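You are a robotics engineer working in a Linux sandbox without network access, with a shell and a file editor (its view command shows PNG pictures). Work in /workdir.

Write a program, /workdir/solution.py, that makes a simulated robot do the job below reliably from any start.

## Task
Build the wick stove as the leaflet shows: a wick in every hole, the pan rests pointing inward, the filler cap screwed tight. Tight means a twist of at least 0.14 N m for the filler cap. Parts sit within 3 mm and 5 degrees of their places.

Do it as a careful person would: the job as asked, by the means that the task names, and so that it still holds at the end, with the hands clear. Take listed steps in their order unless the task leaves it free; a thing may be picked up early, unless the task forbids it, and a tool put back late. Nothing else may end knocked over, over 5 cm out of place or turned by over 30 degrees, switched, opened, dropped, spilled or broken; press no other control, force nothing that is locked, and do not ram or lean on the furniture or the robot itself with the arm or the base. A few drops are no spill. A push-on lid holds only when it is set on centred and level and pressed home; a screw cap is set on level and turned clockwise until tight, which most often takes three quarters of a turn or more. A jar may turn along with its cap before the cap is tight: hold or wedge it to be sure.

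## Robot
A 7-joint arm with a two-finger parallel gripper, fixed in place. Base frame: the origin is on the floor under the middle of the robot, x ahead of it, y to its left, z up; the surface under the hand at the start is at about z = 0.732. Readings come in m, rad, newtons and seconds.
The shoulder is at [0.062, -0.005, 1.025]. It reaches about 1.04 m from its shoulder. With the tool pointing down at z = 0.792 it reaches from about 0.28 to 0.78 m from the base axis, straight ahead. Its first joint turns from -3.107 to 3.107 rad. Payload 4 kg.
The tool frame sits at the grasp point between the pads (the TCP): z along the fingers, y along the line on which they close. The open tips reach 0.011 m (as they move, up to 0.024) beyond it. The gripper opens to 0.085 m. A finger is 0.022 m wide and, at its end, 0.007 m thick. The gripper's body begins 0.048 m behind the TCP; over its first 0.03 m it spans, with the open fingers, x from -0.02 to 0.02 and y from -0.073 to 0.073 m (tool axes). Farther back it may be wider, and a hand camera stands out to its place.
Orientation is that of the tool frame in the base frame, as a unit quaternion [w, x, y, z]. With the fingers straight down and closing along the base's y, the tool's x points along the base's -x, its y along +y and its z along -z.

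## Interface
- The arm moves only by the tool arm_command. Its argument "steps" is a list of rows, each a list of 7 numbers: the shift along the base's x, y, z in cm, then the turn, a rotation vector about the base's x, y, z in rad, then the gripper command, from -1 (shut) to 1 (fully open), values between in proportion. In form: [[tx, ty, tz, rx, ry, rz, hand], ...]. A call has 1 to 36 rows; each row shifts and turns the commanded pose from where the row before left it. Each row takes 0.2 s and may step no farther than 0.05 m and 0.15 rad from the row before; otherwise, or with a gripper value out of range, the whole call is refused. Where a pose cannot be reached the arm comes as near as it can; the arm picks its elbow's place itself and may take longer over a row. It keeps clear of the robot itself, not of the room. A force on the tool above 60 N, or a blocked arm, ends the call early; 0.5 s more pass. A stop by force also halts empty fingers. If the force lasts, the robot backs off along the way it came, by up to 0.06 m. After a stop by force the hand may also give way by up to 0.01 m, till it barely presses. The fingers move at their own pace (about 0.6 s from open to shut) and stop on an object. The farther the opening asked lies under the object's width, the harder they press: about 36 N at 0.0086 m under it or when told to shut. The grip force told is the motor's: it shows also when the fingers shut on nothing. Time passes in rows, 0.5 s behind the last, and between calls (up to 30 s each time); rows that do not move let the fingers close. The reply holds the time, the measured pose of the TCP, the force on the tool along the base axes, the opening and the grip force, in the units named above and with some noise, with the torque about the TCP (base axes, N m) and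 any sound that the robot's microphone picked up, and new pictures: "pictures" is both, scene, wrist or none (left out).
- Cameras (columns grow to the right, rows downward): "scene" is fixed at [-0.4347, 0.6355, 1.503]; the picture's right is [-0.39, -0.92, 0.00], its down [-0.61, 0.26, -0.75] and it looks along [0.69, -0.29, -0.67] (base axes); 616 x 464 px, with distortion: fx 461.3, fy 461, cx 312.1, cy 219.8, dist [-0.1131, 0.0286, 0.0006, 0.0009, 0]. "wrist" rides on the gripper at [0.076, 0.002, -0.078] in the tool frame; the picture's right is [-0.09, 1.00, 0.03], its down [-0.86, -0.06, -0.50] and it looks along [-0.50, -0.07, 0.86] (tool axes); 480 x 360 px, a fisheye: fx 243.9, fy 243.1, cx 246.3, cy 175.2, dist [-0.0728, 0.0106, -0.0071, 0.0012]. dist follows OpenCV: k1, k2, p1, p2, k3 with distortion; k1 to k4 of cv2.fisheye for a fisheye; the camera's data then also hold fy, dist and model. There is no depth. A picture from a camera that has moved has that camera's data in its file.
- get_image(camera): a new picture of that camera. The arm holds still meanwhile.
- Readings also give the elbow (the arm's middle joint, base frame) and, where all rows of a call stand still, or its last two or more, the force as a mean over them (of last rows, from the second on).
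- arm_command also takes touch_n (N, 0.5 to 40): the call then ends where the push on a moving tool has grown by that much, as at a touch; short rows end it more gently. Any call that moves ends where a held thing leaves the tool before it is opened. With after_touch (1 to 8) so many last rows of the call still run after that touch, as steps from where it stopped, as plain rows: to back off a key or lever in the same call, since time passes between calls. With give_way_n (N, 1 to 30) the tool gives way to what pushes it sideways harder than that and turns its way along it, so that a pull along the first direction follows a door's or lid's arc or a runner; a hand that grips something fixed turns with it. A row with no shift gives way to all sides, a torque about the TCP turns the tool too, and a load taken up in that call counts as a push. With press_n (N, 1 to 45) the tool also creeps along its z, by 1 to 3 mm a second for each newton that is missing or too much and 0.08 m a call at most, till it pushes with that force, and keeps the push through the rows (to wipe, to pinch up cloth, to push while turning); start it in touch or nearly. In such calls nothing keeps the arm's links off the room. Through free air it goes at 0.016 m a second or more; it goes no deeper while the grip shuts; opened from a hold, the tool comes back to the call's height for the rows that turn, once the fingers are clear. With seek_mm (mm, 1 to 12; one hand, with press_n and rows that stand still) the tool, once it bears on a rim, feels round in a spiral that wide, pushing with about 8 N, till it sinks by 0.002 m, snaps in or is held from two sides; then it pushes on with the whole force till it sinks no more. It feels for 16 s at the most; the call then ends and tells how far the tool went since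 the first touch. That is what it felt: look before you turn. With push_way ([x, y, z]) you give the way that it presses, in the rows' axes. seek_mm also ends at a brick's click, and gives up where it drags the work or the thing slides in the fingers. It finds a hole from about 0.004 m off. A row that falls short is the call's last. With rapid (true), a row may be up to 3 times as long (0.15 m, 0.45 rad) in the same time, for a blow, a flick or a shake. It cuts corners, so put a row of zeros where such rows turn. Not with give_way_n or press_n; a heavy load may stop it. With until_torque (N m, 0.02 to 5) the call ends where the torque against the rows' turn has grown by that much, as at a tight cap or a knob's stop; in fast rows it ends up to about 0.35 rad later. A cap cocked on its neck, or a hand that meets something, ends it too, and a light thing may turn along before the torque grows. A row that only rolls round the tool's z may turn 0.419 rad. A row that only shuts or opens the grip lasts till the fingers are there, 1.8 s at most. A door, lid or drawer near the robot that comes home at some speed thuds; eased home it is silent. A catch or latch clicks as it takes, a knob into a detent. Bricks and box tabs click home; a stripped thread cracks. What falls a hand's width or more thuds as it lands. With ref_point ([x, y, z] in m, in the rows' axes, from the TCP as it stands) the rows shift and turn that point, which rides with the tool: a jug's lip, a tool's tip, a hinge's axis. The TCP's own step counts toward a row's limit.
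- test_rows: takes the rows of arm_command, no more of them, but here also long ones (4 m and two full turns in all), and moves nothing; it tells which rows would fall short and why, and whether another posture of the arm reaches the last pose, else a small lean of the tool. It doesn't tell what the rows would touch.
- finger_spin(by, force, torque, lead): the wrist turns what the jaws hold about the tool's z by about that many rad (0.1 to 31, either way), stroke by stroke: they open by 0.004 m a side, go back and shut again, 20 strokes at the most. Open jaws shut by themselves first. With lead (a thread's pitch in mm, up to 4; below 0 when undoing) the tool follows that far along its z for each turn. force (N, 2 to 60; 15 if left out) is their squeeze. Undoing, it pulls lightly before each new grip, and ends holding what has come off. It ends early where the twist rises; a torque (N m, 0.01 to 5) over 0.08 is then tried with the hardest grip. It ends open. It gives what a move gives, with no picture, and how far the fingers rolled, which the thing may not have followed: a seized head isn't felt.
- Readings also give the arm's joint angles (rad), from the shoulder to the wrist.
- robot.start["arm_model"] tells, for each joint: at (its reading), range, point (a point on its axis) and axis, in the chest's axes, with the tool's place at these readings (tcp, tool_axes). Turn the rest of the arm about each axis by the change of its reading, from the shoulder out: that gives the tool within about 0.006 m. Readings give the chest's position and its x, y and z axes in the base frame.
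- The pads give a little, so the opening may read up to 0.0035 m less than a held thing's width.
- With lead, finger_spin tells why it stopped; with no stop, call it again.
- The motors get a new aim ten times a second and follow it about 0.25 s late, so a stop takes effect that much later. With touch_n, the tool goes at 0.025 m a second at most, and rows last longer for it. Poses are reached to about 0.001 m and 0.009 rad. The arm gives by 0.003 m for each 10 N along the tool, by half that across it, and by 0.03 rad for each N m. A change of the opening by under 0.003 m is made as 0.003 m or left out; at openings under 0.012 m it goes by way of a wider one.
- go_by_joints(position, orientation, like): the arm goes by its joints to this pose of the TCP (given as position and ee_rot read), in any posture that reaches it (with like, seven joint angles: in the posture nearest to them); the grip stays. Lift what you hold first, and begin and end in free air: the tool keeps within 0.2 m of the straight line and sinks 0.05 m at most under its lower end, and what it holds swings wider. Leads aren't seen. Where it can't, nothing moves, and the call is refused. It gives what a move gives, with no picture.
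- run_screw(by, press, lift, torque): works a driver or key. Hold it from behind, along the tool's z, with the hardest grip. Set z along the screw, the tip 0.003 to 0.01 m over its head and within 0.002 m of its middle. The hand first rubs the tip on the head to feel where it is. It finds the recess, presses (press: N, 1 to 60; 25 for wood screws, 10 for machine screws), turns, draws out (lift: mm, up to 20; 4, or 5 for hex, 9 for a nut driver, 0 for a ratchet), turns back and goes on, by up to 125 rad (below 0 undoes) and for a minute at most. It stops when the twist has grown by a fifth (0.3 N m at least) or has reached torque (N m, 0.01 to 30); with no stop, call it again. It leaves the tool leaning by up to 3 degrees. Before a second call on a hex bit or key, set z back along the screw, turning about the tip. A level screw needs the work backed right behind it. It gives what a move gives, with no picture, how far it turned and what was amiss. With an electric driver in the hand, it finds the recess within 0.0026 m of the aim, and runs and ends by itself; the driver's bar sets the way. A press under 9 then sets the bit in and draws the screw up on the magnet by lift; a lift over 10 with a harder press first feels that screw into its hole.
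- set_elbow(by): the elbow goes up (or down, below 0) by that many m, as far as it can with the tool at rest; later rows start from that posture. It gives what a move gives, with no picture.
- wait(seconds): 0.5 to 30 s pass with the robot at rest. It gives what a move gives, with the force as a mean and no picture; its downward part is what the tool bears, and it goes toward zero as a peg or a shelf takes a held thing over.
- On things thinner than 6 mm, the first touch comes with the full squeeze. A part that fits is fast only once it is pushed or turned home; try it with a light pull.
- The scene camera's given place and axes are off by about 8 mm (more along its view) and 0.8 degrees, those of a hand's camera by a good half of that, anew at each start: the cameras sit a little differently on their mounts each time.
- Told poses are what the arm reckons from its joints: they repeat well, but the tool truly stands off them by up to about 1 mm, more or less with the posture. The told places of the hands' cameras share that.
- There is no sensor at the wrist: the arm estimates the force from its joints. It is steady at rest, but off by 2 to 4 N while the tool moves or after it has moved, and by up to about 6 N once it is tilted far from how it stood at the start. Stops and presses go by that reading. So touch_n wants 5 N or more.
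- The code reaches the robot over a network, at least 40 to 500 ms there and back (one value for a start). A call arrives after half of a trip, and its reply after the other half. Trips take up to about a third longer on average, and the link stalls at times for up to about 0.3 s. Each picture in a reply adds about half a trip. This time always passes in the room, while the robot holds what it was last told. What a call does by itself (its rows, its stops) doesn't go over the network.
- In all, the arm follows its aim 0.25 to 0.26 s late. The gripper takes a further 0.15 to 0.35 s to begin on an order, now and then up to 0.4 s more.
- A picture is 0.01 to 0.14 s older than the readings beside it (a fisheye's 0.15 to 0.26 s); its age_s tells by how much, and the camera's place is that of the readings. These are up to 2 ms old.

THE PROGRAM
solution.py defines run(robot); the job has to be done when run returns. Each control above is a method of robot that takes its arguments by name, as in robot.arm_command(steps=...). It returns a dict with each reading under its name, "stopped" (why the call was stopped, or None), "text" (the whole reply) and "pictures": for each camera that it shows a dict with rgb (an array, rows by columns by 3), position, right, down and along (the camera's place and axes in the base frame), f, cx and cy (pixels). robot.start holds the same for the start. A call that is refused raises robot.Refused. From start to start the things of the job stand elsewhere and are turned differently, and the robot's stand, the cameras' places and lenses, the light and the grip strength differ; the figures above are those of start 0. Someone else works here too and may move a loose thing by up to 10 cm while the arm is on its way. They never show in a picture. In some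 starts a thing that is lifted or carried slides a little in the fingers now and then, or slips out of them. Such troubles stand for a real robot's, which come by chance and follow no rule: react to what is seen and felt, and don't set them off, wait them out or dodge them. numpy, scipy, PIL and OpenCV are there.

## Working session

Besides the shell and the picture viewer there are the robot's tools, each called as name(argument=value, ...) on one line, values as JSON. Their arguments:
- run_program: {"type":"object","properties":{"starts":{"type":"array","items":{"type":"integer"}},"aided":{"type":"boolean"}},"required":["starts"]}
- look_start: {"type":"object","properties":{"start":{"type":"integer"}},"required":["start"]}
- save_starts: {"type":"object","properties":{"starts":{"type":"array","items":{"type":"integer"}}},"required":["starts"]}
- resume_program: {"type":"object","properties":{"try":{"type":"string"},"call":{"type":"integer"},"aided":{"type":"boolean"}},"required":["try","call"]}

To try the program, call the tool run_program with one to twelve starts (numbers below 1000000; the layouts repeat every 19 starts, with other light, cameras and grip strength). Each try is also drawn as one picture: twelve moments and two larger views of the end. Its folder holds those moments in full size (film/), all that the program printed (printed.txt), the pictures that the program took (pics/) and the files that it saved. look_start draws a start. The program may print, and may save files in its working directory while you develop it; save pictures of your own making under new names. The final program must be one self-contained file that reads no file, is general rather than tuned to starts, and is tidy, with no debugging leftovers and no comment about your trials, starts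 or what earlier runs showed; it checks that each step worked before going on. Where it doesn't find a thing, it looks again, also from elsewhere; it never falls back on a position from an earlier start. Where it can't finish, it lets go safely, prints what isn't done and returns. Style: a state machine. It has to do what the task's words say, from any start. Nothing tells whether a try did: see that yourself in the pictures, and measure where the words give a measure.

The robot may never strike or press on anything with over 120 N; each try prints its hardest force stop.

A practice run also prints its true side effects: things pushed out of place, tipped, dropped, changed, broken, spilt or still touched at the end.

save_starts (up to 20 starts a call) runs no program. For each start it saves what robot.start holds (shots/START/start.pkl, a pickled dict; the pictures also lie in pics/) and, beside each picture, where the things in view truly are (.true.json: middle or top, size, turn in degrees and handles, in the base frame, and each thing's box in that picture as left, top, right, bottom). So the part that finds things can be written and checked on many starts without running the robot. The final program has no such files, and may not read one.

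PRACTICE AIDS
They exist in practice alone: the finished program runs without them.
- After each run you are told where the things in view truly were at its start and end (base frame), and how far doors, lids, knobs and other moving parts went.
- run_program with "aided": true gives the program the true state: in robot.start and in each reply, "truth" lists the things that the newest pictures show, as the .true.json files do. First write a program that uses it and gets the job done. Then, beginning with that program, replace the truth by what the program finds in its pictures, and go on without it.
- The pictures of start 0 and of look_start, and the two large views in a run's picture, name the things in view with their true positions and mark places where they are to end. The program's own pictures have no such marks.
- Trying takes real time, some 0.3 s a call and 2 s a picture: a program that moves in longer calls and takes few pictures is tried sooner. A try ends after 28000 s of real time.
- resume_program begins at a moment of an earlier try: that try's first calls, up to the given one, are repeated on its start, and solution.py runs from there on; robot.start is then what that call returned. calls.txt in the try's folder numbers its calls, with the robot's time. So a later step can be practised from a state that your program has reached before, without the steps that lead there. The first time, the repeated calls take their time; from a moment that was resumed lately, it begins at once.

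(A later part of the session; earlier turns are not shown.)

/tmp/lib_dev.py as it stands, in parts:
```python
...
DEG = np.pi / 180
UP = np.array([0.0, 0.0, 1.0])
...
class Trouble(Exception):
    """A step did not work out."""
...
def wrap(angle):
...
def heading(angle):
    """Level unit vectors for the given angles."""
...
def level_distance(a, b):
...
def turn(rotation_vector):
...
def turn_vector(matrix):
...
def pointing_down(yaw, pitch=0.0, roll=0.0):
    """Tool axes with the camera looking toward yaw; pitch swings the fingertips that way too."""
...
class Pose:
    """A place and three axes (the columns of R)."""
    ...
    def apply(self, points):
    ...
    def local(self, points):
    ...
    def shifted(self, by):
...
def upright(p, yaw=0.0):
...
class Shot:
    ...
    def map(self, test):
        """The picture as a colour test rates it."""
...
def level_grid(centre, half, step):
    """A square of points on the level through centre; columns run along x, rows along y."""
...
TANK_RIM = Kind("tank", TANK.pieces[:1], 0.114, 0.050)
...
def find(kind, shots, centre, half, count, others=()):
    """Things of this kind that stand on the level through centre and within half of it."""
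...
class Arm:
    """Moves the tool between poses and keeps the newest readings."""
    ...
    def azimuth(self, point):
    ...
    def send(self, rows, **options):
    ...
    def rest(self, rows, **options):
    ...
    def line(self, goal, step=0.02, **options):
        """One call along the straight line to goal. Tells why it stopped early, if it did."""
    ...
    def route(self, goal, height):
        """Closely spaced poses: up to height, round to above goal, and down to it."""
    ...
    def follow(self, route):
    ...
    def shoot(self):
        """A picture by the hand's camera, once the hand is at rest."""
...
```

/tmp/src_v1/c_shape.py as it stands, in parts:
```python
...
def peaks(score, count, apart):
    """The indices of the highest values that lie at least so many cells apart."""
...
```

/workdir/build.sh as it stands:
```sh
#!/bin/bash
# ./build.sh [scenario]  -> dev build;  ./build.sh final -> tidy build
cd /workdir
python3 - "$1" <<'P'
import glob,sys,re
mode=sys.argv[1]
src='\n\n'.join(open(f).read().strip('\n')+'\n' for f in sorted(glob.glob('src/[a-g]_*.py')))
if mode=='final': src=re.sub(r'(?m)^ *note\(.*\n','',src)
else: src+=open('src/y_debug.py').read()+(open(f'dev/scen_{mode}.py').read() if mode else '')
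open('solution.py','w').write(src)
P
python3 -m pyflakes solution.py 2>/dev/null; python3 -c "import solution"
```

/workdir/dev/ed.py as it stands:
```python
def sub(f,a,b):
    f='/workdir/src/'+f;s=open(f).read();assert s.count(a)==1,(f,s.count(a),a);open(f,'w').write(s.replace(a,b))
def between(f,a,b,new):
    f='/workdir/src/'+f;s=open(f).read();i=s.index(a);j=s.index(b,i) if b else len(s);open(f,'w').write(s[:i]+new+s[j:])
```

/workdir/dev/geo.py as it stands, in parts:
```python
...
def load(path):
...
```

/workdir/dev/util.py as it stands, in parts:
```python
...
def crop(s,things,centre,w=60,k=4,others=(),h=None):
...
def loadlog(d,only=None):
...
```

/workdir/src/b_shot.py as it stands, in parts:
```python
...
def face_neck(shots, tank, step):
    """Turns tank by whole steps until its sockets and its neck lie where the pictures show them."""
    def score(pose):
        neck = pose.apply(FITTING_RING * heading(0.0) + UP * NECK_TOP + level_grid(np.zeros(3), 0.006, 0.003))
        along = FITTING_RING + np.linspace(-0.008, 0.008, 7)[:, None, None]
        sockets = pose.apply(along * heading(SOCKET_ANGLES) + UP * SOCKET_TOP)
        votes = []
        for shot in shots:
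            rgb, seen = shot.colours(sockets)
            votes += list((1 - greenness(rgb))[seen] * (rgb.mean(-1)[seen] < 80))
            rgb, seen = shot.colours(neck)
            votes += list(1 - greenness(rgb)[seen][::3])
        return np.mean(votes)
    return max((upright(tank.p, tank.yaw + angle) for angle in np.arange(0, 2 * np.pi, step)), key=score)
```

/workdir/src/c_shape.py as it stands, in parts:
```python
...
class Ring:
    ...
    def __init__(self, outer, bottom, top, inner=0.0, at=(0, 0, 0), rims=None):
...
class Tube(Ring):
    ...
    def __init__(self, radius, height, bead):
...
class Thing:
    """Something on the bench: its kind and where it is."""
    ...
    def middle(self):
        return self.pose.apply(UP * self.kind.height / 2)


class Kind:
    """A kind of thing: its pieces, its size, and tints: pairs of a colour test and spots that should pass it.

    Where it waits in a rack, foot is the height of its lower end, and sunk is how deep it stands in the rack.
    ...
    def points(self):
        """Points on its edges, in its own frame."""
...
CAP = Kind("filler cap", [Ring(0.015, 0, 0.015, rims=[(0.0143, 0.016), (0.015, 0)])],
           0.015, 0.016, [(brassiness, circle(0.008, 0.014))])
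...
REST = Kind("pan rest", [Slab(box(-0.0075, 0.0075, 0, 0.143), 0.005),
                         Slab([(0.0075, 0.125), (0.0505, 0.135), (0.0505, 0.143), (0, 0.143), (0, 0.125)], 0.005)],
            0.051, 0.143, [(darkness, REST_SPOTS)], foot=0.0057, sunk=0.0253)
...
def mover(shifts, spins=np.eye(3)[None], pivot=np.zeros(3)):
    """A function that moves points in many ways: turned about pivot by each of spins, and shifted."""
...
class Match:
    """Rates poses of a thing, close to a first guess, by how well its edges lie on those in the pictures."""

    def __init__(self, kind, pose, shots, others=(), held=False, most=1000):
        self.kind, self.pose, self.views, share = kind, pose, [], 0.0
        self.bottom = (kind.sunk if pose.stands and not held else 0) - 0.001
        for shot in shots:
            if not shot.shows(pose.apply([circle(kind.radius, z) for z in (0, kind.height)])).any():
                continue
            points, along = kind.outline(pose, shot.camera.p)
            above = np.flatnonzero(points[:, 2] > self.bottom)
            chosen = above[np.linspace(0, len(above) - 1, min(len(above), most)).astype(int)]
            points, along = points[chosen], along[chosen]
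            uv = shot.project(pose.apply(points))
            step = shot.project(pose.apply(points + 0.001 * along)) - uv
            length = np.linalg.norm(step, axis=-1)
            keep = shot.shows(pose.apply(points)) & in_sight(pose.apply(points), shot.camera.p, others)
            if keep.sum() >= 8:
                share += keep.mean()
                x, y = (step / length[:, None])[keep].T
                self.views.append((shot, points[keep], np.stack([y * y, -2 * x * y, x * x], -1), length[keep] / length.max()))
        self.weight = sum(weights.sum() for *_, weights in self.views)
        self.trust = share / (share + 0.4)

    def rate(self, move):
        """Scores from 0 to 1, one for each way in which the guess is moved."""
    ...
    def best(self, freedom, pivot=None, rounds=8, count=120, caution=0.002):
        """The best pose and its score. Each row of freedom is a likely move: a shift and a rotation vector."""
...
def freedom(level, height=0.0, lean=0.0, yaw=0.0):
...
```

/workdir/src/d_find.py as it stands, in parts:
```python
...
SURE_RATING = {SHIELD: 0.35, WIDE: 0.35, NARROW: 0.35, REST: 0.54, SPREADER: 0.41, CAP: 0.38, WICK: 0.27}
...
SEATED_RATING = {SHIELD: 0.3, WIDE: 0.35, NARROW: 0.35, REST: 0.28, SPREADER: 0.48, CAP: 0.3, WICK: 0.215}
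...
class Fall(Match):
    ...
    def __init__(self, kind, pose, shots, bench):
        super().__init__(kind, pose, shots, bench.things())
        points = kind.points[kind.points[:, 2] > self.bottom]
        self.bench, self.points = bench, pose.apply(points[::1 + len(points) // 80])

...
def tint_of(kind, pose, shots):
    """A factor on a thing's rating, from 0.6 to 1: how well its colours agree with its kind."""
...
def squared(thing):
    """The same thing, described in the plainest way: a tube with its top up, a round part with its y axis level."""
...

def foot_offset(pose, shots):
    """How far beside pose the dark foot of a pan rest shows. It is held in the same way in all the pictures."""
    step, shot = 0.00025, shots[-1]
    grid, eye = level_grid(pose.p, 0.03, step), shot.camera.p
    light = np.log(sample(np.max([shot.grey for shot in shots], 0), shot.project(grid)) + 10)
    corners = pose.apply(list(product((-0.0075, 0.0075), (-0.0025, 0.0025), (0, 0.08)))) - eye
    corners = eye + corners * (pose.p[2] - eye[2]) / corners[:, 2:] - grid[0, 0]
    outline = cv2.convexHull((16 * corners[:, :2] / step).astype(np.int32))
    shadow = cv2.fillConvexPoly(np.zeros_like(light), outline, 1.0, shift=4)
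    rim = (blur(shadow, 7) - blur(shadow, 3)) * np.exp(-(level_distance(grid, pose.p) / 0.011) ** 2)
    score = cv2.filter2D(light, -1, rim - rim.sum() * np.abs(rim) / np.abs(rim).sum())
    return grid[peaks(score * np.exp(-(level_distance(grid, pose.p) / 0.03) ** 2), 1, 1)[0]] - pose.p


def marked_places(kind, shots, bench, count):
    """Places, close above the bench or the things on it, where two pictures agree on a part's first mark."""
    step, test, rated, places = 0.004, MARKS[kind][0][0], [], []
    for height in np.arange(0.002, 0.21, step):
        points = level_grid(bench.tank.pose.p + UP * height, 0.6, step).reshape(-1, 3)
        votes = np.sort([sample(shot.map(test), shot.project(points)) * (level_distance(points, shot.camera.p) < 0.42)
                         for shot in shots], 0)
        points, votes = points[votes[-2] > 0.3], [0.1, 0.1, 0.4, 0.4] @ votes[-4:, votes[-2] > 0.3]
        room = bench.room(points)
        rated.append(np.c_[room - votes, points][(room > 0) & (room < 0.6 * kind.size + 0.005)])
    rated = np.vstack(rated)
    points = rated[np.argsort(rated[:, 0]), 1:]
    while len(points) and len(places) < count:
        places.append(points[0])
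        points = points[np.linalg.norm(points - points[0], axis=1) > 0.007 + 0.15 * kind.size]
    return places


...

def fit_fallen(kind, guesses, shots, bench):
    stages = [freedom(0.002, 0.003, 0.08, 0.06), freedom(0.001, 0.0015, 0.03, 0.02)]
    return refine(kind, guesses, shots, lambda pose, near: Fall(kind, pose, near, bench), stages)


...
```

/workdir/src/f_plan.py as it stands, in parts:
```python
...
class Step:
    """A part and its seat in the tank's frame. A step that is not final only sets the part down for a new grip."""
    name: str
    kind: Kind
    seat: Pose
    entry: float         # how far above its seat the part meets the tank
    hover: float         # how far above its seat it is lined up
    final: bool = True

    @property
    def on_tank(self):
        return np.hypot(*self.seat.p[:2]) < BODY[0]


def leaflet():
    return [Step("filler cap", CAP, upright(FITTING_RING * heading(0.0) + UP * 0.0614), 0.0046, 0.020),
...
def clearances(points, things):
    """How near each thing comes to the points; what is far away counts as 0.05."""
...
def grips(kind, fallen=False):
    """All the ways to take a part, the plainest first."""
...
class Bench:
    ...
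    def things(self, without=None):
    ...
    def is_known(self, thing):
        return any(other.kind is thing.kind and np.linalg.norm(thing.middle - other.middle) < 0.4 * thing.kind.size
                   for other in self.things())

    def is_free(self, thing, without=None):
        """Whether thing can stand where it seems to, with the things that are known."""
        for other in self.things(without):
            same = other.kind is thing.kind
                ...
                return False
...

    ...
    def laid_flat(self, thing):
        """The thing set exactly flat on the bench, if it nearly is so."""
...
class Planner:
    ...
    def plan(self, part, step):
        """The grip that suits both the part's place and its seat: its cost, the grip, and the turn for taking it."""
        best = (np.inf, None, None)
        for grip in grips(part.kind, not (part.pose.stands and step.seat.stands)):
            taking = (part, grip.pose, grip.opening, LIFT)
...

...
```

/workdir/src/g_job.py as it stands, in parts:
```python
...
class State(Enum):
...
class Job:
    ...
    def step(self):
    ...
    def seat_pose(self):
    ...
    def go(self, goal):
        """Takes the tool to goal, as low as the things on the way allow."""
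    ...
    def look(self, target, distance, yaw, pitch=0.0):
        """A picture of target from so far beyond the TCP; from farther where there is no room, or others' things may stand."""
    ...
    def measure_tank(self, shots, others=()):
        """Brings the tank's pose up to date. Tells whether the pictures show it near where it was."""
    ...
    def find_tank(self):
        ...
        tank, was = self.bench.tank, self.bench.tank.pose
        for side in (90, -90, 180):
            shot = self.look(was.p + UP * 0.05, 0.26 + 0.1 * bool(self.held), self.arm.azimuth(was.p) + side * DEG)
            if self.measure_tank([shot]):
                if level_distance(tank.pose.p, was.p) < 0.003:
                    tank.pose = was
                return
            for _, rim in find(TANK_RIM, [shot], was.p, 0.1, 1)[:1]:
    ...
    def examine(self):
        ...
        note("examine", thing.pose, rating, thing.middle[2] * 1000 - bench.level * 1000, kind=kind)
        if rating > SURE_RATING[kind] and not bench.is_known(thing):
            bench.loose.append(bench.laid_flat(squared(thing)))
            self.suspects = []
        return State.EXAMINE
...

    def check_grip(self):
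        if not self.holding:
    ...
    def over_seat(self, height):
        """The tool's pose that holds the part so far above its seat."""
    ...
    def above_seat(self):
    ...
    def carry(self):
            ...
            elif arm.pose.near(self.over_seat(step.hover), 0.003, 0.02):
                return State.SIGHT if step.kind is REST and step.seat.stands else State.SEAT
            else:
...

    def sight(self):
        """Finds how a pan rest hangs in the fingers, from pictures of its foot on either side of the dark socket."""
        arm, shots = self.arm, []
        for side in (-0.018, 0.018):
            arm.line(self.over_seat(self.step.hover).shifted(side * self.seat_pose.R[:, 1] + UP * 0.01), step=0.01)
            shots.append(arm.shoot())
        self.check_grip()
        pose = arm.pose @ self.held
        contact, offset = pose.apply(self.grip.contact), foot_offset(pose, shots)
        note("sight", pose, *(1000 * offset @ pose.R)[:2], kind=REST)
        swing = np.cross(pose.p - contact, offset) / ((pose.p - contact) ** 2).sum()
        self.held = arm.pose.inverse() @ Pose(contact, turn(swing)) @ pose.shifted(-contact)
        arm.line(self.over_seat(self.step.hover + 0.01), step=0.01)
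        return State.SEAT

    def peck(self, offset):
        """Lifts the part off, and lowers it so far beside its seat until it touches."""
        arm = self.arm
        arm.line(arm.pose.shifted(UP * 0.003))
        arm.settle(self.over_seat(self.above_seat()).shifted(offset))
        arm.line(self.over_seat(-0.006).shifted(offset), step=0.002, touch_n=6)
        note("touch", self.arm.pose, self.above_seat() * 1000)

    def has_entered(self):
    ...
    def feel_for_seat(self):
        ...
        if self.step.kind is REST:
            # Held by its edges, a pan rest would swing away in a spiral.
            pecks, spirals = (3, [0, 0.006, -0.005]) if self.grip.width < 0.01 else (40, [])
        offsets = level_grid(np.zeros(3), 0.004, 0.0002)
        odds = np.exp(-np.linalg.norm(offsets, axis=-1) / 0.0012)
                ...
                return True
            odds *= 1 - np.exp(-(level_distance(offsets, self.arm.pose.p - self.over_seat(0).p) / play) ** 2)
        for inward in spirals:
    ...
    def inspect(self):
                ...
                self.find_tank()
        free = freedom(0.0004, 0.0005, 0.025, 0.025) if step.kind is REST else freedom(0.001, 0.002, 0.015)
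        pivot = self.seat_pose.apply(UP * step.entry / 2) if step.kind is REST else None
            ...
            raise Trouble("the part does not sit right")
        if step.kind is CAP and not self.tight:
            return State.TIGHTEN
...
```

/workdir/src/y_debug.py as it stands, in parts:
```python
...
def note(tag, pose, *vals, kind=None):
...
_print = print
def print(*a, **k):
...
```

View /tmp/n.png

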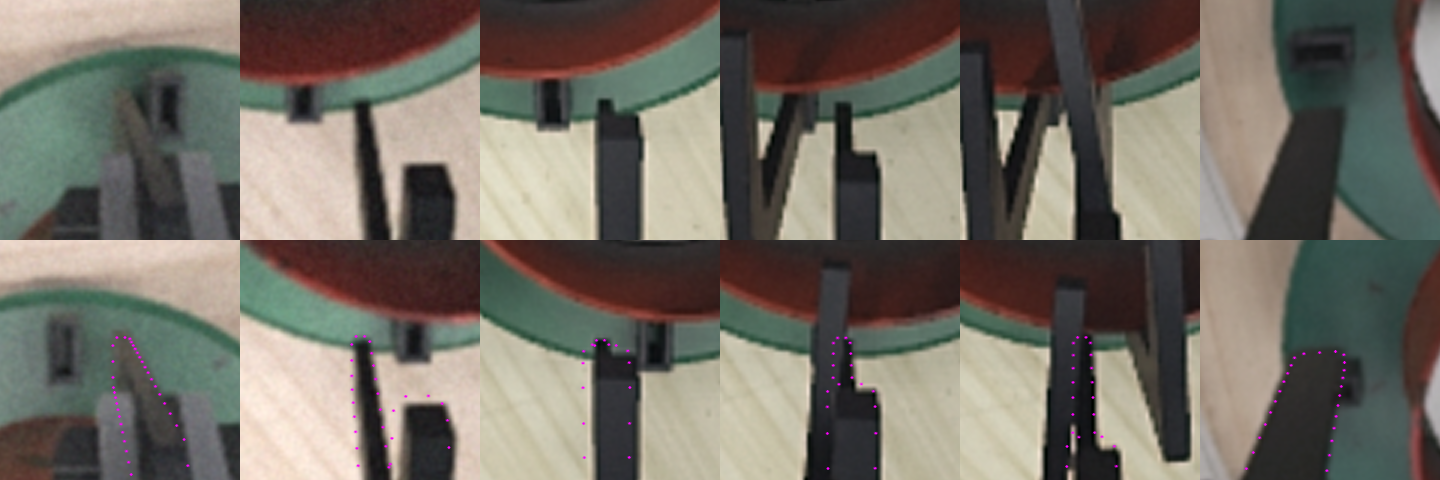

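```bash
cd /workdir/dev; export OMP_NUM_THREADS=1; python3 - <<'P'
from ed import *
sub('c_shape.py',"def __init__(self, kind, pose, shots, others=(), held=False, most=1000):","def __init__(self, kind, pose, shots, others=(), held=False, most=1000, top=np.inf):")
sub('c_shape.py',"above = np.flatnonzero(points[:, 2] > self.bottom)\n            chosen = above[np.linspace(0, len(above) - 1, min(len(above), most)).astype(int)]","wanted = np.flatnonzero((points[:, 2] > self.bottom) & (points[:, 2] < top))\n            chosen = wanted[np.linspace(0, len(wanted) - 1, min(len(wanted), most)).astype(int)]")
P
cat > t63a.py <<'P'
from util import *
import os
S=pickle.load(open('sight.pkl','rb')) if os.path.exists('sight.pkl') else {}
for d in sys.argv[1:]:
  for f in sorted(glob.glob(d+'/log*.pkl')):
    log=pickle.load(open(f,'rb'))[1]
    I=[i for i,r in enumerate(log) if r['tag'].startswith('sight')]
    for i in I:
        if i-1 in I: S[f[8:]+f':{i}']=log[i-1:i+1]
pickle.dump(S,open('sight.pkl','wb'));pickle.dump((None,sum(S.values(),[])),open('sightlog.pkl','wb'));print(len(S))
P
python3 t63a.py ../runs/019_*; cat > t63.py <<'P'
from util import *
L=loadlog('',only='sightlog.pkl');names=list(pickle.load(open('sight.pkl','rb')))
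ims=[]
for n,a,b in zip(names,L[::2],L[1::2]):
    pose=b.tool@b.held;g=level_grid(np.zeros(3),0.012,0.0002)@pose.R.T
    ms=[Match(REST,s.tool@s.held,[s],held=True,top=0.045) for s in (a,b)]
    sc=np.mean([m.rate(mover(g)).reshape(g.shape[:2]) for m in ms],0)
    pk=peaks(sc,3,12)
    print(n[9:],[round(m.weight,1) for m in ms],' '.join(f"{(g[i]@pose.R*1000)[:2].round(1)} {sc[i]:.2f}" for i in pk),'| 0: %.2f'%sc[60,60])
    ims.append(np.vstack([crop(b,[(REST,pose.shifted(g[pk[0]]))],pose.p,w=30,k=3),cv2.resize(cv2.applyColorMap(np.uint8(np.clip(sc/0.8,0,1)*255),cv2.COLORMAP_JET)[...,::-1],(180,180))]))
ims+=[ims[0]*0]*(-len(ims)%8)
cv2.imwrite('/tmp/n.png',np.vstack([np.hstack(ims[k:k+8]) for k in range(0,len(ims),8)])[...,::-1])
P
python3 t63.py
```

```text
16
101/log.pkl:28 [0, 0] [-12. -12.] 0.00 [ -9.4 -12. ] 0.00 [ -6.8 -12. ] 0.00 | 0: 0.00
101/log.pkl:38 [5.2, 5.2] [-1.2 -0.4] 0.56 [-6.  -6.2] 0.48 [ 5.4 11.2] 0.39 | 0: 0.47
101/log.pkl:73 [6.6, 6.6] [-4. -6.] 0.45 [ 1.2 -5.8] 0.42 [-3. 12.] 0.40 | 0: 0.32
101/log1.pkl:63 [11.2, 11.2] [1.  7.8] 0.47 [ 1.  11.4] 0.47 [1.  5.2] 0.46 | 0: 0.27
101/log1.pkl:69 [10.5, 10.5] [1.4 7. ] 0.35 [  3. -12.] 0.31 [ 2.8 -9.6] 0.30 | 0: 0.14
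101/log2.pkl:7 [11.8, 11.8] [ 0.2 -1.4] 0.83 [0.2 1.2] 0.69 [ 0.4 -3.8] 0.64 | 0: 0.74
101/log2.pkl:16 [5.6, 5.6] [-1.   0.2] 0.48 [1.4 0.4] 0.32 [-6.6  0.2] 0.31 | 0: 0.40
107/log.pkl:52 [11.7, 11.7] [0.2 1. ] 0.77 [ 0.2 -2.6] 0.66 [-0.   3.4] 0.56 | 0: 0.70
107/log.pkl:59 [10.5, 10.5] [-1.4 -0. ] 0.50 [1.4 0. ] 0.44 [6.2 0.2] 0.41 | 0: 0.44
107/log.pkl:66 [10.7, 10.7] [-0.4  0.2] 0.74 [-6.2  0. ] 0.62 [-2.8  0. ] 0.61 | 0: 0.72
110/log.pkl:47 [7.1, 7.1] [0.2 0.2] 0.57 [-2.2  0. ] 0.40 [-0.8 -2. ] 0.34 | 0: 0.57
110/log.pkl:54 [8.1, 8.1] [-0.2  1.4] 0.52 [-1.2 -0.8] 0.39 [-1.8 -3.2] 0.34 | 0: 0.40
110/log.pkl:61 [0, 0] [-12. -12.] 0.00 [ -9.4 -12. ] 0.00 [ -6.8 -12. ] 0.00 | 0: 0.00
4/log.pkl:28 [5.6, 5.6] [-1.8  0.6] 0.42 [0.6 1. ] 0.33 [-9.8 11.2] 0.33 | 0: 0.33
4/log.pkl:70 [8.3, 8.3] [ 0.2 -1. ] 0.59 [-0.  -3.4] 0.40 [-0.6 -7.8] 0.39 | 0: 0.49
4/log.pkl:77 [9.3, 9.3] [-1.2 -0.4] 0.69 [-8.2 -1.2] 0.65 [-10.6  -1.4] 0.65 | 0: 0.62
```

View /tmp/n.png

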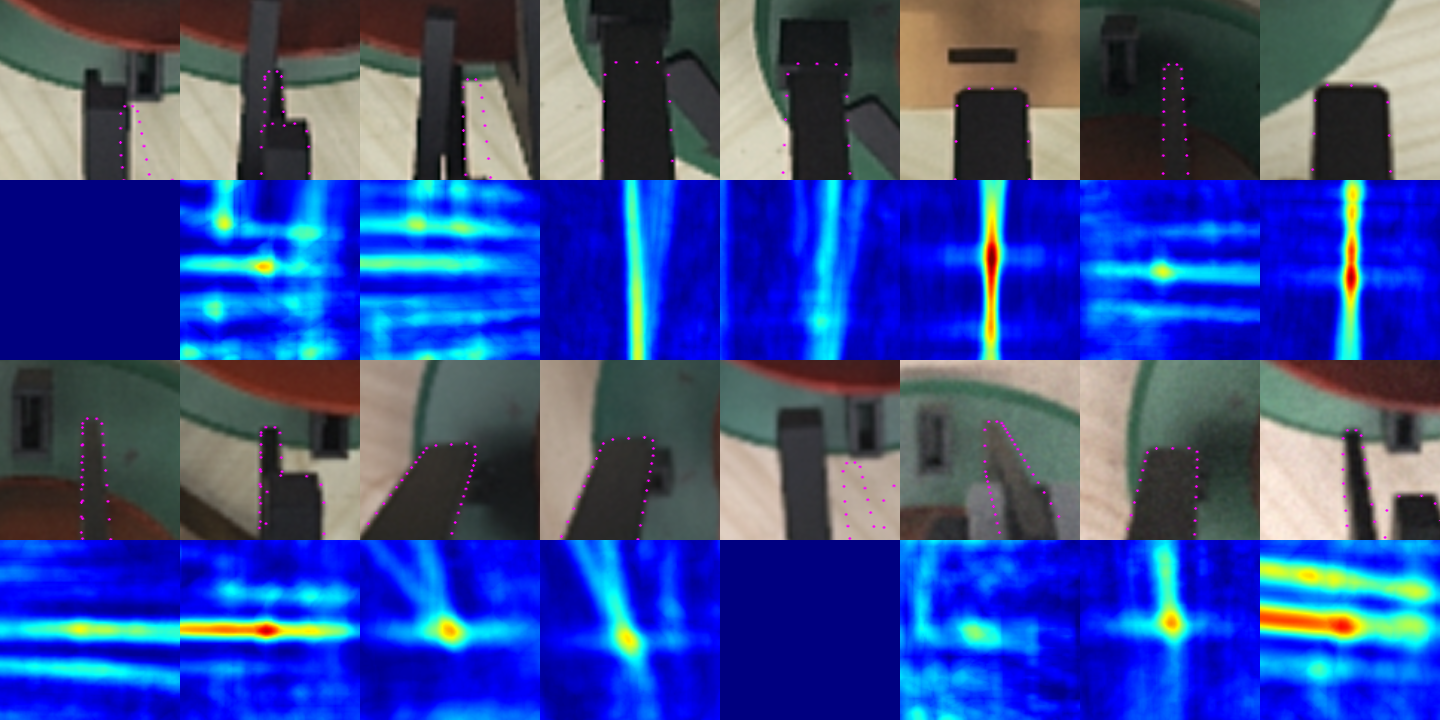

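```bash
cd /workdir/dev; cat > scen_small.py <<'P'

def _run(robot):
    arm = Arm(robot); out = []
    held = Pose([0, 0, 0.13])
    base = Pose([0.2947, 0.4925, 1.02], turn(heading(-25 * DEG) * 24 * DEG) @ pointing_down(-110 * DEG))
    arm.follow(arm.route(base, 1.05))
    def log(tag):
        e = (arm.pose.p - base.p) * 1000; f = ((arm.pose @ held).p - (base @ held).p) * 1000
        out.append(f"{tag} " + " ".join(f"{x:5.1f}" for x in e) + " | " + " ".join(f"{x:5.1f}" for x in f) + " | " + " ".join(f"{x:3.0f}" for x in 1000 * turn_vector(arm.pose.R @ base.R.T)))
    log("arr"); arm.rest(1); log("r1"); arm.rest(5); log("r5")
    for i in range(6): arm.send([[0.03, 0, 0, 0, 0, 0]]); log("x+.3")
    for i in range(6): arm.send([[-0.03, 0, 0, 0, 0, 0]]); log("x-.3")
    for i in range(3):
        arm.send([[0, 0, 0.3, 0, 0, 0]]); log("up"); arm.rest(1); log("r1")
        arm.send([[0, 0, -0.15, 0, 0, 0]] * 2); log("dn"); arm.rest(1); log("r1")
    for dx, dy in [(0, 0), (0, 0), (0.1, 0), (0, 0.1), (-0.1, 0), (-0.1, 0), (0, -0.1), (0, -0.1), (0.1, 0.1)]:
        arm.send([[0, 0, 0.3, 0, 0, 0], [dx, dy, 0.1, 0, 0, 0]]); arm.send([[0, 0, -0.2, 0, 0, 0]] * 2, touch_n=6); log(f"pk {dx} {dy}")
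    _print("\n".join(out))
P
cd ..; ./build.sh small
```

```text
(no output)
```

resume_program(try="019_start110", call=1)

```text
start 110: the program ran to its end; ended at 51 s after 45 calls; force stops 0; side effects: none; picture: runs/020_start110/film.png
truly, at the start (base frame, m): stove tank middle [0.363, 0.471, 0.776], turned -48.0 degrees; stove wick middle [0.018, 0.504, 0.771], turned 111.0 degrees; stove wick middle [0.05, 0.479, 0.771], turned 169.0 degrees; stove wick middle [0.082, 0.455, 0.771], turned 62.0 degrees; stove wick middle [0.113, 0.431, 0.771], turned -57.0 degrees; stove wick middle [0.045, 0.539, 0.771], turned -115.0 degrees; stove wick middle [0.077, 0.514, 0.771], turned 75.0 degrees; stove wick middle [0.108, 0.49, 0.771], turned -4.0 degrees; stove wick middle [0.14, 0.466, 0.771], turned 100.0 degrees; wide flame sleeve middle [0.643, 0.332, 0.779], turned -69.0 degrees; narrow flame sleeve middle [0.041, 0.73, 0.781], turned -81.0 degrees; wind shield middle [0.491, 0.181, 0.784], turned 125.0 degrees; flame spreader middle [-0.01, 0.633, 0.749], turned 13.0 degrees; pan rest middle [0.332, 0.745, 0.813], turned 175.0 degrees; pan rest middle [0.327, 0.69, 0.813], turned 175.0 degrees; pan rest middle [0.322, 0.635, 0.813], turned 175.0 degrees
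truly, at the end (base frame, m): stove tank middle [0.363, 0.471, 0.776], turned -48.0 degrees; stove wick middle [0.018, 0.504, 0.771], turned 111.0 degrees; stove wick middle [0.05, 0.479, 0.771], turned 169.0 degrees; stove wick middle [0.082, 0.455, 0.771], turned 62.0 degrees; stove wick middle [0.113, 0.431, 0.771], turned -57.0 degrees; stove wick middle [0.045, 0.539, 0.771], turned -115.0 degrees; stove wick middle [0.077, 0.514, 0.771], turned 75.0 degrees; stove wick middle [0.108, 0.49, 0.771], turned -4.0 degrees; stove wick middle [0.14, 0.466, 0.771], turned 100.0 degrees; wide flame sleeve middle [0.643, 0.332, 0.779], turned -69.0 degrees; narrow flame sleeve middle [0.041, 0.73, 0.781], turned -81.0 degrees; wind shield middle [0.491, 0.181, 0.784], turned 125.0 degrees; flame spreader middle [-0.01, 0.633, 0.749], turned 13.0 degrees; pan rest middle [0.332, 0.745, 0.813], turned 175.0 degrees; pan rest middle [0.327, 0.69, 0.813], turned 175.0 degrees; pan rest middle [0.322, 0.635, 0.813], turned 175.0 degrees
arr  -0.4  -0.7  -0.1 |  -0.4  -0.7  -0.1 |   0   1  -2
r1  -0.6  -0.5   0.2 |  -0.6  -0.5   0.2 |  -0   0  -1
r5  -0.6  -0.5   0.1 |  -0.6  -0.5   0.1 |  -0   0  -1
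x+.3   0.1   0.2   0.1 |   0.1   0.2   0.1 |  -0   0  -1
x+.3   0.0   0.2   0.1 |  -0.0   0.2   0.1 |  -0   0  -1
x+.3   0.0   0.2   0.1 |  -0.0   0.2   0.1 |  -0   0  -1
x+.3   1.9  -0.2   0.2 |   1.9  -0.2   0.2 |  -0   0  -1
x+.3   1.7  -0.2   0.1 |   1.7  -0.2   0.1 |  -0   0  -1
x+.3   1.7  -0.2   0.1 |   1.7  -0.2   0.1 |  -0   0  -1
x-.3   1.7  -0.2   0.1 |   1.7  -0.2   0.1 |  -0   0  -1
x-.3   1.7  -0.2   0.1 |   1.7  -0.2   0.1 |  -0   0  -1
x-.3   0.9  -0.2   0.0 |   1.2  -0.3   0.0 |  -1  -2  -1
x-.3   1.0  -0.2  -0.2 |   1.0  -0.2  -0.2 |  -0   0  -1
x-.3  -0.6   0.3  -0.1 |  -0.6   0.3  -0.1 |  -0   0  -1
x-.3  -0.5   0.3   0.0 |  -0.5   0.3  -0.0 |  -0   0  -1
up  -0.5   0.5   3.3 |  -0.5   0.5   3.3 |  -0   0  -1
r1  -0.5   0.4   2.8 |  -0.5   0.4   2.8 |  -0   0  -1
dn  -0.6   0.0  -0.8 |  -0.6  -0.0  -0.8 |  -0   0  -1
r1  -0.6   0.1  -0.6 |  -0.6   0.1  -0.6 |  -0   0  -1
up  -0.4   0.2   3.3 |  -0.4   0.2   3.3 |  -0   0  -1
r1  -0.4   0.1   2.8 |  -0.4   0.1   2.8 |  -0   0  -1
dn  -0.4  -0.1   0.3 |  -0.4  -0.1   0.3 |  -0   0  -1
r1  -0.6   0.3  -0.7 |  -0.6   0.3  -0.7 |  -0   0  -1
up  -0.4  -0.1   3.0 |  -0.4  -0.1   3.0 |  -0   0  -1
r1  -0.5  -0.2   2.6 |  -0.5  -0.2   2.6 |  -0   0  -1
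dn  -0.9   0.0  -0.1 |  -0.9  -0.0  -0.1 |  -0   0  -1
r1  -0.8   0.1   0.1 |  -0.8   0.1   0.1 |  -0   0  -1
pk 0 0  -0.7   0.0  -0.8 |  -0.8  -0.4  -1.0 |  -3   1  -1
pk 0 0  -0.6   0.7   0.0 |  -0.6   0.7  -0.0 |  -0   0  -1
pk 0.1 0   0.9   0.1  -0.3 |   0.9   0.1  -0.3 |  -0   0  -1
pk 0 0.1   0.4   0.9  -0.2 |   0.3   0.5  -0.4 |  -3   1  -1
pk -0.1 0  -0.7   0.7  -0.2 |  -0.8   0.3  -0.4 |  -3   1  -1
pk -0.1 0  -1.0   1.5  -0.4 |  -1.1   1.1  -0.6 |  -3   1  -1
pk 0 -0.1  -1.4   0.1  -0.8 |  -1.5  -0.3  -1.0 |  -3   1  -1
pk 0 -0.1  -1.0  -0.7  -0.3 |  -1.1  -1.1  -0.5 |  -3   1  -1
pk 0.1 0.1   0.0   0.2  -0.8 |  -0.1  -0.2  -1.0 |  -3   1  -1
```

```bash
cd /workdir/dev; export OMP_NUM_THREADS=1; python3 - <<'P'
from ed import *
between('d_find.py','def foot_offset(','def marked_places(','')
sub('d_find.py','''        points = kind.points[kind.points[:, 2] > self.bottom]
''','''        points = np.maximum(kind.points, [-1, -1, self.bottom + 0.001])
''')
between('g_job.py','    def sight(self):','    def peck(','''    def sight(self):
        """Finds how a pan rest hangs that is held by its edges, from pictures of its foot clear of the dark socket."""
        arm, seat, matches = self.arm, self.seat_pose, []
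        ahead = -np.sign(seat.R[:, 1] @ arm.pose.R[:, 0])
        for offset in ([-0.04, 0, 0.012], [0, 0.015 * ahead, 0.012]):
            self.go(self.over_seat(self.step.hover).shifted(seat.R @ offset))
            shot = arm.shoot()
            matches.append(Match(REST, arm.pose @ self.held, [shot], held=True, top=0.045))
        self.check_grip()
        pose, offsets = arm.pose @ self.held, level_grid(np.zeros(3), 0.015, 0.0003).reshape(-1, 3) * [0.2, 1, 0]
        scores = sum(match.rate(mover(offsets @ match.pose.R.T)) for match in matches) - 10 * np.abs(offsets[:, 1])
        swing = np.cross(offsets[scores.argmax()], self.grip.contact) / (self.grip.contact @ self.grip.contact)
        note("sight", pose, *(1000 * offsets[scores.argmax()])[:2], scores.max() / 2, kind=REST)
        self.held = self.held @ Pose(self.grip.contact, turn(swing)) @ Pose(-self.grip.contact)
        self.go(self.over_seat(self.step.hover + 0.012))
        return State.SEAT

''')
sub('g_job.py','''return State.SIGHT if step.kind is REST and step.seat.stands else State.SEAT''','''return State.SIGHT if self.by_edges and step.seat.stands else State.SEAT''')
sub('g_job.py','''    def check_grip(self):''','''    @property
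    def by_edges(self):
        """Whether a pan rest is held by its narrow sides, where it swings easily."""
        return self.step.kind is REST and self.grip.width > 0.01

    def check_grip(self):''')
sub('g_job.py','''            # Held by its edges, a pan rest would swing away in a spiral.
            pecks, spirals = (3, [0, 0.006, -0.005]) if self.grip.width < 0.01 else (40, [])
''','''            pecks, spirals = (30, []) if self.by_edges else (8, [0, 0.006, -0.005])
''')
sub('g_job.py','level_distance(offsets, self.arm.pose.p - self.over_seat(0).p)','level_distance(offsets, (self.arm.pose @ self.held).p - self.seat_pose.p)')
sub('g_job.py','''        arm.line(self.over_seat(-0.006).shifted(offset), step=0.002, touch_n=6)
        note("touch", self.arm.pose, self.above_seat() * 1000)
''','''        if not arm.line(self.over_seat(-0.01).shifted(offset), step=0.002, touch_n=6):
            raise Trouble("the part meets nothing where its seat should be")
        note("touch", self.arm.pose, *(1000 * self.seat_pose.local((arm.pose @ self.held).p))[::-1])
''')
between('g_job.py','''        free = freedom(0.0004, 0.0005, 0.025, 0.025) if step.kind is REST''','        if step.kind is CAP and not self.tight','''        part = fit_seated(step, shots, bench)
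        if part is None:
            raise Trouble("the part is not to be seen in its place")
''')
sub('d_find.py','''def fit_fallen(''','''def fit_seated(step, shots, bench):
    """The part as it sits in this step's seat; None where the pictures do not show it well seated."""
    kind, seated = step.kind, bench.seated(step)
    free = freedom(0.0004, 0.0005, 0.025, 0.025) if kind is REST else freedom(0.001, 0.002, 0.015)
    pivot = seated.pose.apply(UP * step.entry / 2) if kind is REST else None
    pose, score = Match(kind, seated.pose, shots, bench.things()).best(free, pivot, rounds=12, count=240)
    part, rating = Thing(kind, pose), score * tint_of(kind, pose, shots)
    note("inspect", pose, score, rating / (score + 1e-9), *(1000 * (part.middle - seated.middle)), pose.tilt / DEG, kind=kind)
    sits = np.linalg.norm(part.middle - seated.middle) < 0.0045 and pose.tilt < 4 * DEG
    return part if sits and rating > SEATED_RATING[kind] else None


def fit_fallen(''')
sub('g_job.py','''        if rating > SURE_RATING[kind] and not bench.is_known(thing):
            bench.loose.append(bench.laid_flat(squared(thing)))
''','''        if rating < SURE_RATING[kind]:
            seats = [step for step in self.steps if step.kind is kind and bench.seated(step).is_about(suspect)]
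            thing = fit_seated(seats[0], shots, bench) if seats else None
        if thing and not bench.is_known(thing):
            bench.loose.append(bench.laid_flat(squared(thing)))
''')
between('f_plan.py','''        return any(other.kind is thing.kind and np.linalg.norm(thing.middle''','    def is_free','''        return any(map(thing.is_about, self.things()))

''')
sub('c_shape.py','''        return self.pose.apply(UP * self.kind.height / 2)
''','''        return self.pose.apply(UP * self.kind.height / 2)

    def is_about(self, other):
        """Whether the two are of one kind and at about one place."""
        return other.kind is self.kind and np.linalg.norm(self.middle - other.middle) < 0.4 * self.kind.size
''')
sub('f_plan.py','''        best = (np.inf, None, None)
        for grip in grips(''','''        best, others = (np.inf, None, None), [thing for thing in self.bench.loose if thing is not self.part]
        if clearances(self.seated(step).pose.apply(part.kind.points), others).min(initial=1) < 0.001:
            return best
        for grip in grips(''')
P
cd ..; ./build.sh; grep -n -E "^(38[0-9]|39[0-9]) |c39[0-9]|c38[0-9]" runs/019_start101/trace.txt | cut -c1-190 | head -40
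```

```text
637:   # pan rest 3: locate s119 c380 0.78 0.98 err 0.2 -1.0 -0.2 tilt 90.0/90 yaw 0.4
638:380 t862.5 send/line/take_hold/pick [0.4223, 0.294, 0.7844] F[-2.2, 0.3, 2.6] T[-0.44, -0.17, -0.07] gap 0.0241 j7 0.689 
639:381 t864.5 send/line/take_hold/pick [0.4389, 0.3062, 0.7561] F[-2.9, -0.5, 5.5] T[-0.36, -0.13, 0.07] gap 0.0241 j7 0.695 
640:382 t866.5 send/rest/grip/take_hold/pick [0.4389, 0.3062, 0.7564] F[-1.79, 0.17, 3.67] T[-0.3, -0.14, 0.1] gap 0.016 j7 0.695 
641:383 t868.2 send/line/pick [0.438, 0.3074, 0.792] F[-1.6, 0.2, 1.0] T[-0.15, -0.01, -0.33] gap 0.016 j7 0.71 
642:384 t875.4 send/follow/go/approach/carry [0.4434, 0.5671, 0.9569] F[0.3, 1.3, 2.2] T[-0.42, -0.21, -0.02] gap 0.016 j7 -1.152 
643:385 t877.0 send/line/approach/carry [0.4422, 0.568, 0.937] F[-0.2, 1.5, 1.7] T[-0.38, -0.04, 0.07] gap 0.016 j7 -1.117 
644:386 t877.9 send/rest/shoot/_shoot2/carry [0.4423, 0.568, 0.9368] F[-0.16, 1.53, 1.67] T[-0.39, -0.09, 0.07] gap 0.016 j7 -1.117 
646:   # pan rest 3: track s120 c387  err 0.1 -0.4 -0.1 tilt 0.2/0 yaw 0.2
647:   # pan rest 3: tank s120 c387 0.26 58.46 err 0.2 0.3 0.3 tilt 0.0/0 yaw -119.6
648:387 t880.8 send/follow/go/look/find_tank [0.3297, 0.5244, 1.1407] F[-0.4, 0.6, -1.0] T[-0.17, 0.0, -0.07] gap 0.016 j7 -1.384 
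649:388 t881.7 send/rest/shoot/_shoot2/look [0.3294, 0.5246, 1.1403] F[-0.57, 0.88, -1.26] T[-0.13, -0.06, -0.01] gap 0.016 j7 -1.384 
651:   # pan rest 3: tank s121 c389 0.31 425.04 err 0.6 0.9 0.3 tilt 0.0/0 yaw -119.9
652:   # pan rest 3: tank s121 c389 0.38 441.09 err 0.8 1.3 0.3 tilt 0.0/0 yaw -0.6
653:389 t888.4 send/follow/go/look/find_tank [0.3557, 0.5117, 1.1398] F[-0.8, 1.0, -0.9] T[-0.28, -0.18, 0.09] gap 0.016 j7 1.71 
654:390 t889.3 send/rest/shoot/_shoot2/look [0.3556, 0.5117, 1.1397] F[-0.88, 1.03, -0.96] T[-0.3, -0.17, 0.1] gap 0.016 j7 1.71 
656:   # pan rest 3: tank s122 c391 0.32 432.35 err -1.2 -0.5 0.3 tilt 0.0/0 yaw -119.6
657:   # pan rest 3: tank s122 c391 0.33 409.25 err -1.3 -0.4 0.3 tilt 0.0/0 yaw 120.6
658:391 t893.3 send/follow/go/look/find_tank [0.3381, 0.51, 1.1403] F[-1.3, 0.3, -0.6] T[-0.13, -0.27, -0.07] gap 0.016 j7 0.175 
659:392 t894.2 send/rest/shoot/_shoot2/look [0.338, 0.5098, 1.1395] F[-1.27, 0.38, 0.03] T[-0.2, -0.28, -0.1] gap 0.016 j7 0.176 
661:   # pan rest 3: tank s123 c393 0.34 452.20 err -0.7 0.8 0.3 tilt 0.0/0 yaw -119.6
662:   # pan rest 3: tank s123 c393 0.42 436.46 err -0.6 0.7 0.3 tilt 0.0/0 yaw -0.2
664:393 t895.8 send/rest/recover [0.338, 0.5098, 1.1396] F[-1.27, 0.39, 0.0] T[-0.19, -0.27, -0.1] gap 0.016 j7 0.176 
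665:394 t896.9 send/line/recover [0.3379, 0.51, 1.1499] F[0.2, 1.2, -0.2] T[-0.2, -0.08, -0.01] gap 0.016 j7 0.159 
667:395 t898.0 send/rest/recover [0.3377, 0.51, 1.15] F[0.28, 1.31, 0.2] T[-0.24, -0.06, 0.0] gap 0.016 j7 0.159 
668:396 t899.0 send/line/recover [0.3379, 0.5101, 1.1596] F[-0.6, -0.6, -0.2] T[-0.11, -0.36, -0.17] gap 0.016 j7 0.138 
670:397 t900.1 send/rest/recover [0.3378, 0.51, 1.16] F[-0.66, -0.63, -0.12] T[-0.11, -0.37, -0.2] gap 0.016 j7 0.138 
671:398 t901.5 send/line/recover [0.3382, 0.5095, 1.1699] F[-1.2, 0.5, 0.1] T[-0.25, -0.3, -0.16] gap 0.016 j7 0.038 
672:   # pan rest 3: stage s123 c399 0.25 -0.07 0.21 0.00 90.00
673:399 t905.5 send/follow/go/approach/carry [0.4374, 0.3274, 0.7888] F[-1.8, 0.7, 1.3] T[-0.27, -0.15, -0.18] gap 0.016 j7 0.22 
```

```bash
cd /workdir/dev; export OMP_NUM_THREADS=1; python3 - <<'P'
from ed import *
between('g_job.py','''        for side in (90, -90, 180):
            shot = self.look(was.p''','''            tank.pose = was
        raise''','''
        def view(side):
            return self.look(tank.middle, 0.27 + 0.1 * bool(self.held), self.arm.azimuth(tank.middle) + side * DEG)

        for side in (90, -90, 150):
            shot = view(side)
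            if self.measure_tank([shot]):
                if level_distance(tank.pose.p, was.p) < 0.003:
                    tank.pose = was
                return
            for _, rim in find(TANK_RIM, [shot], was.p, 0.1, 1)[:1]:
                tank.pose = upright(rim.pose.p, was.yaw)
                shots = [view(side), view(side + 180)]
                tank.pose = face_neck(shots, tank.pose, 1 * DEG)
                if self.measure_tank(shots):
                    return
''')
sub('b_shot.py',"        return np.mean(votes)\n","        return np.mean(votes) - 0.025 * abs(wrap(pose.yaw - tank.yaw))\n")
P
cd ..; grep -E "^(42[0-6]) " runs/019_start101/trace.txt | cut -c1-190; grep -E "sight|touch|seek|inspect|plan|>>|stage|exam|nudge|tank" runs/019_start101/notes.txt | awk '/s169 c532/{f=1} f' | head -40 | cut -c9-130;  grep -E "tank" runs/019_start101/notes.txt | grep -E "yaw -?1[0-9][0-9]" | head -2
```

```text
420 t946.8 send/rest/shoot/_shoot2/locate [0.4381, 0.3282, 0.8114] F[-2.11, 1.39, 1.66] T[-0.36, -0.05, -0.2] gap 0.0501 j7 0.607 
421 t948.1 send/line/take_hold/pick [0.4227, 0.3124, 0.7836] F[-1.2, 1.1, 2.4] T[-0.37, -0.13, -0.14] gap 0.0241 j7 0.555 
422 t950.3 send/line/take_hold/pick [0.4382, 0.3266, 0.7563] F[-1.6, 0.4, 2.3] T[-0.45, -0.25, -0.18] gap 0.0241 j7 0.559 
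423 t952.8 send/rest/grip/take_hold/pick [0.4382, 0.3265, 0.7565] F[-1.67, 0.36, 2.31] T[-0.42, -0.22, -0.17] gap 0.0 j7 0.559 
424 t953.9 send/rest/recover [0.4381, 0.3266, 0.7565] F[-1.66, 0.38, 2.3] T[-0.42, -0.24, -0.17] gap 0.0 j7 0.559 
425 t955.8 send/rest/grip/recover [0.4382, 0.3266, 0.7565] F[-1.67, 0.38, 2.27] T[-0.42, -0.23, -0.18] gap 0.022 j7 0.559 
426 t957.7 send/line/recover [0.4382, 0.3275, 0.7976] F[-1.6, 1.4, 1.9] T[-0.32, -0.27, -0.46] gap 0.022 j7 0.599 
 1: examine s169 c532 0.75 2.01 err -0.3 0.3 -0.7 tilt 90.0/90 yaw -0.1
 1: plan s169 c532 3.87 37.00 53.00 15.00
 1: tank s171 c546 0.42 88.22 err -0.9 -0.9 0.3 tilt 0.0/0 yaw 0.0
 1: sight s173 c550 1.16 -1.34 err -2.2 -0.1 0.2 tilt 0.1/2 yaw 0.1
 1: touch s173 c558 47.50
est 1, seat: the part has slid in the fingers s173 c558
 1: tank s174 c563 0.21 109.69 err 9.8 1.3 0.3 tilt 0.0/0 yaw 3.9
 1: tank s175 c565 0.45 442.74 err 1.1 0.5 0.3 tilt 0.0/0 yaw 2.2
 1: tank s176 c568 0.47 107.83 err 0.1 -1.4 0.3 tilt 0.0/0 yaw 1.3
 1: tank s177 c571 0.48 110.47 err -0.3 -1.4 0.3 tilt 0.0/0 yaw 0.8
 1: sight s179 c575 1.78 3.48 err -16.6 0.8 -23.6 tilt 0.3/23 yaw 0.5
 1: touch s179 c583 18.68
 1: tank s181 c591 0.65 730.68 err -0.3 -0.5 0.3 tilt 0.0/0 yaw -0.2
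 1: inspect s181 c591 0.48 0.99 -1.64 1.30 0.32 2.07 err -0.1 1.1 -0.3 tilt 2.1/2 yaw -0.4
est 1, straighten: the part is not in the fingers s181 c598
 1: tank s183 c605 0.64 745.88 err -0.9 0.4 0.3 tilt 0.0/0 yaw 0.7
 1: inspect s183 c605 0.58 0.99 0.45 1.41 -0.68 1.45 err -0.1 1.1 -1.4 tilt 1.5/2 yaw 0.4
est 3, choose: no such part is to be seen s183 c605
 3: tank s184 c610 0.61 389.62 err 0.2 0.8 0.3 tilt 0.0/0 yaw 0.7
 3: examine s200 c644 0.59 52.82 err 0.2 0.4 -2.1 tilt 89.0/90 yaw 0.4
 3: nudge s200 c644 0.04 -0.07 0.00 30.25
 3: tank s201 c653 0.61 391.42 err 0.2 0.8 0.3 tilt 0.0/0 yaw 0.8
 3: examine s217 c685 0.71 1.99 err -0.6 0.1 -0.7 tilt 90.0/90 yaw -0.2
 3: stage s217 c685 10.88 -0.13 0.08 0.00 90.00
 3: plan s217 c685 3.64 90.00 0.00 15.00
 3: touch s219 c697 -0.30
 3: examine s223 c707 0.75 1.99 err -0.0 0.2 -0.7 tilt 90.0/90 yaw -0.0
 3: stage s223 c707 5.60 -0.19 0.24 0.00 0.00
 3: plan s223 c707 2.96 45.00 45.00 15.00
 3: sight s227 c723 -0.02 -2.00 err -0.8 -0.3 -0.3 tilt 0.3/0 yaw -0.5
 3: touch s227 c731 1.04
 3: examine s231 c741 0.62 75.87 err -0.6 0.1 -1.6 tilt 0.8/0 yaw 0.3
 3: plan s231 c741 0.64 4.00 3.22 5.00
 3: tank s234 c754 0.58 99.58 err -1.1 0.6 0.3 tilt 0.0/0 yaw 0.5
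 3: sight s236 c758 -0.10 6.39 err 0.7 -0.5 -1.4 tilt 0.3/1 yaw -0.5
 3: touch s236 c766 25.23
 3: touch s236 c769 25.17
 3: touch s236 c775 25.27
 3: touch s236 c781 25.11
 3: seek s236 c782 -0.99
pan rest 1: tank s41 c153 0.45 371.30 err -0.2 0.6 0.3 tilt 0.0/0 yaw -121.7
pan rest 1: tank s43 c159 0.46 749.56 err -0.3 0.7 0.3 tilt 0.0/0 yaw -120.2
```

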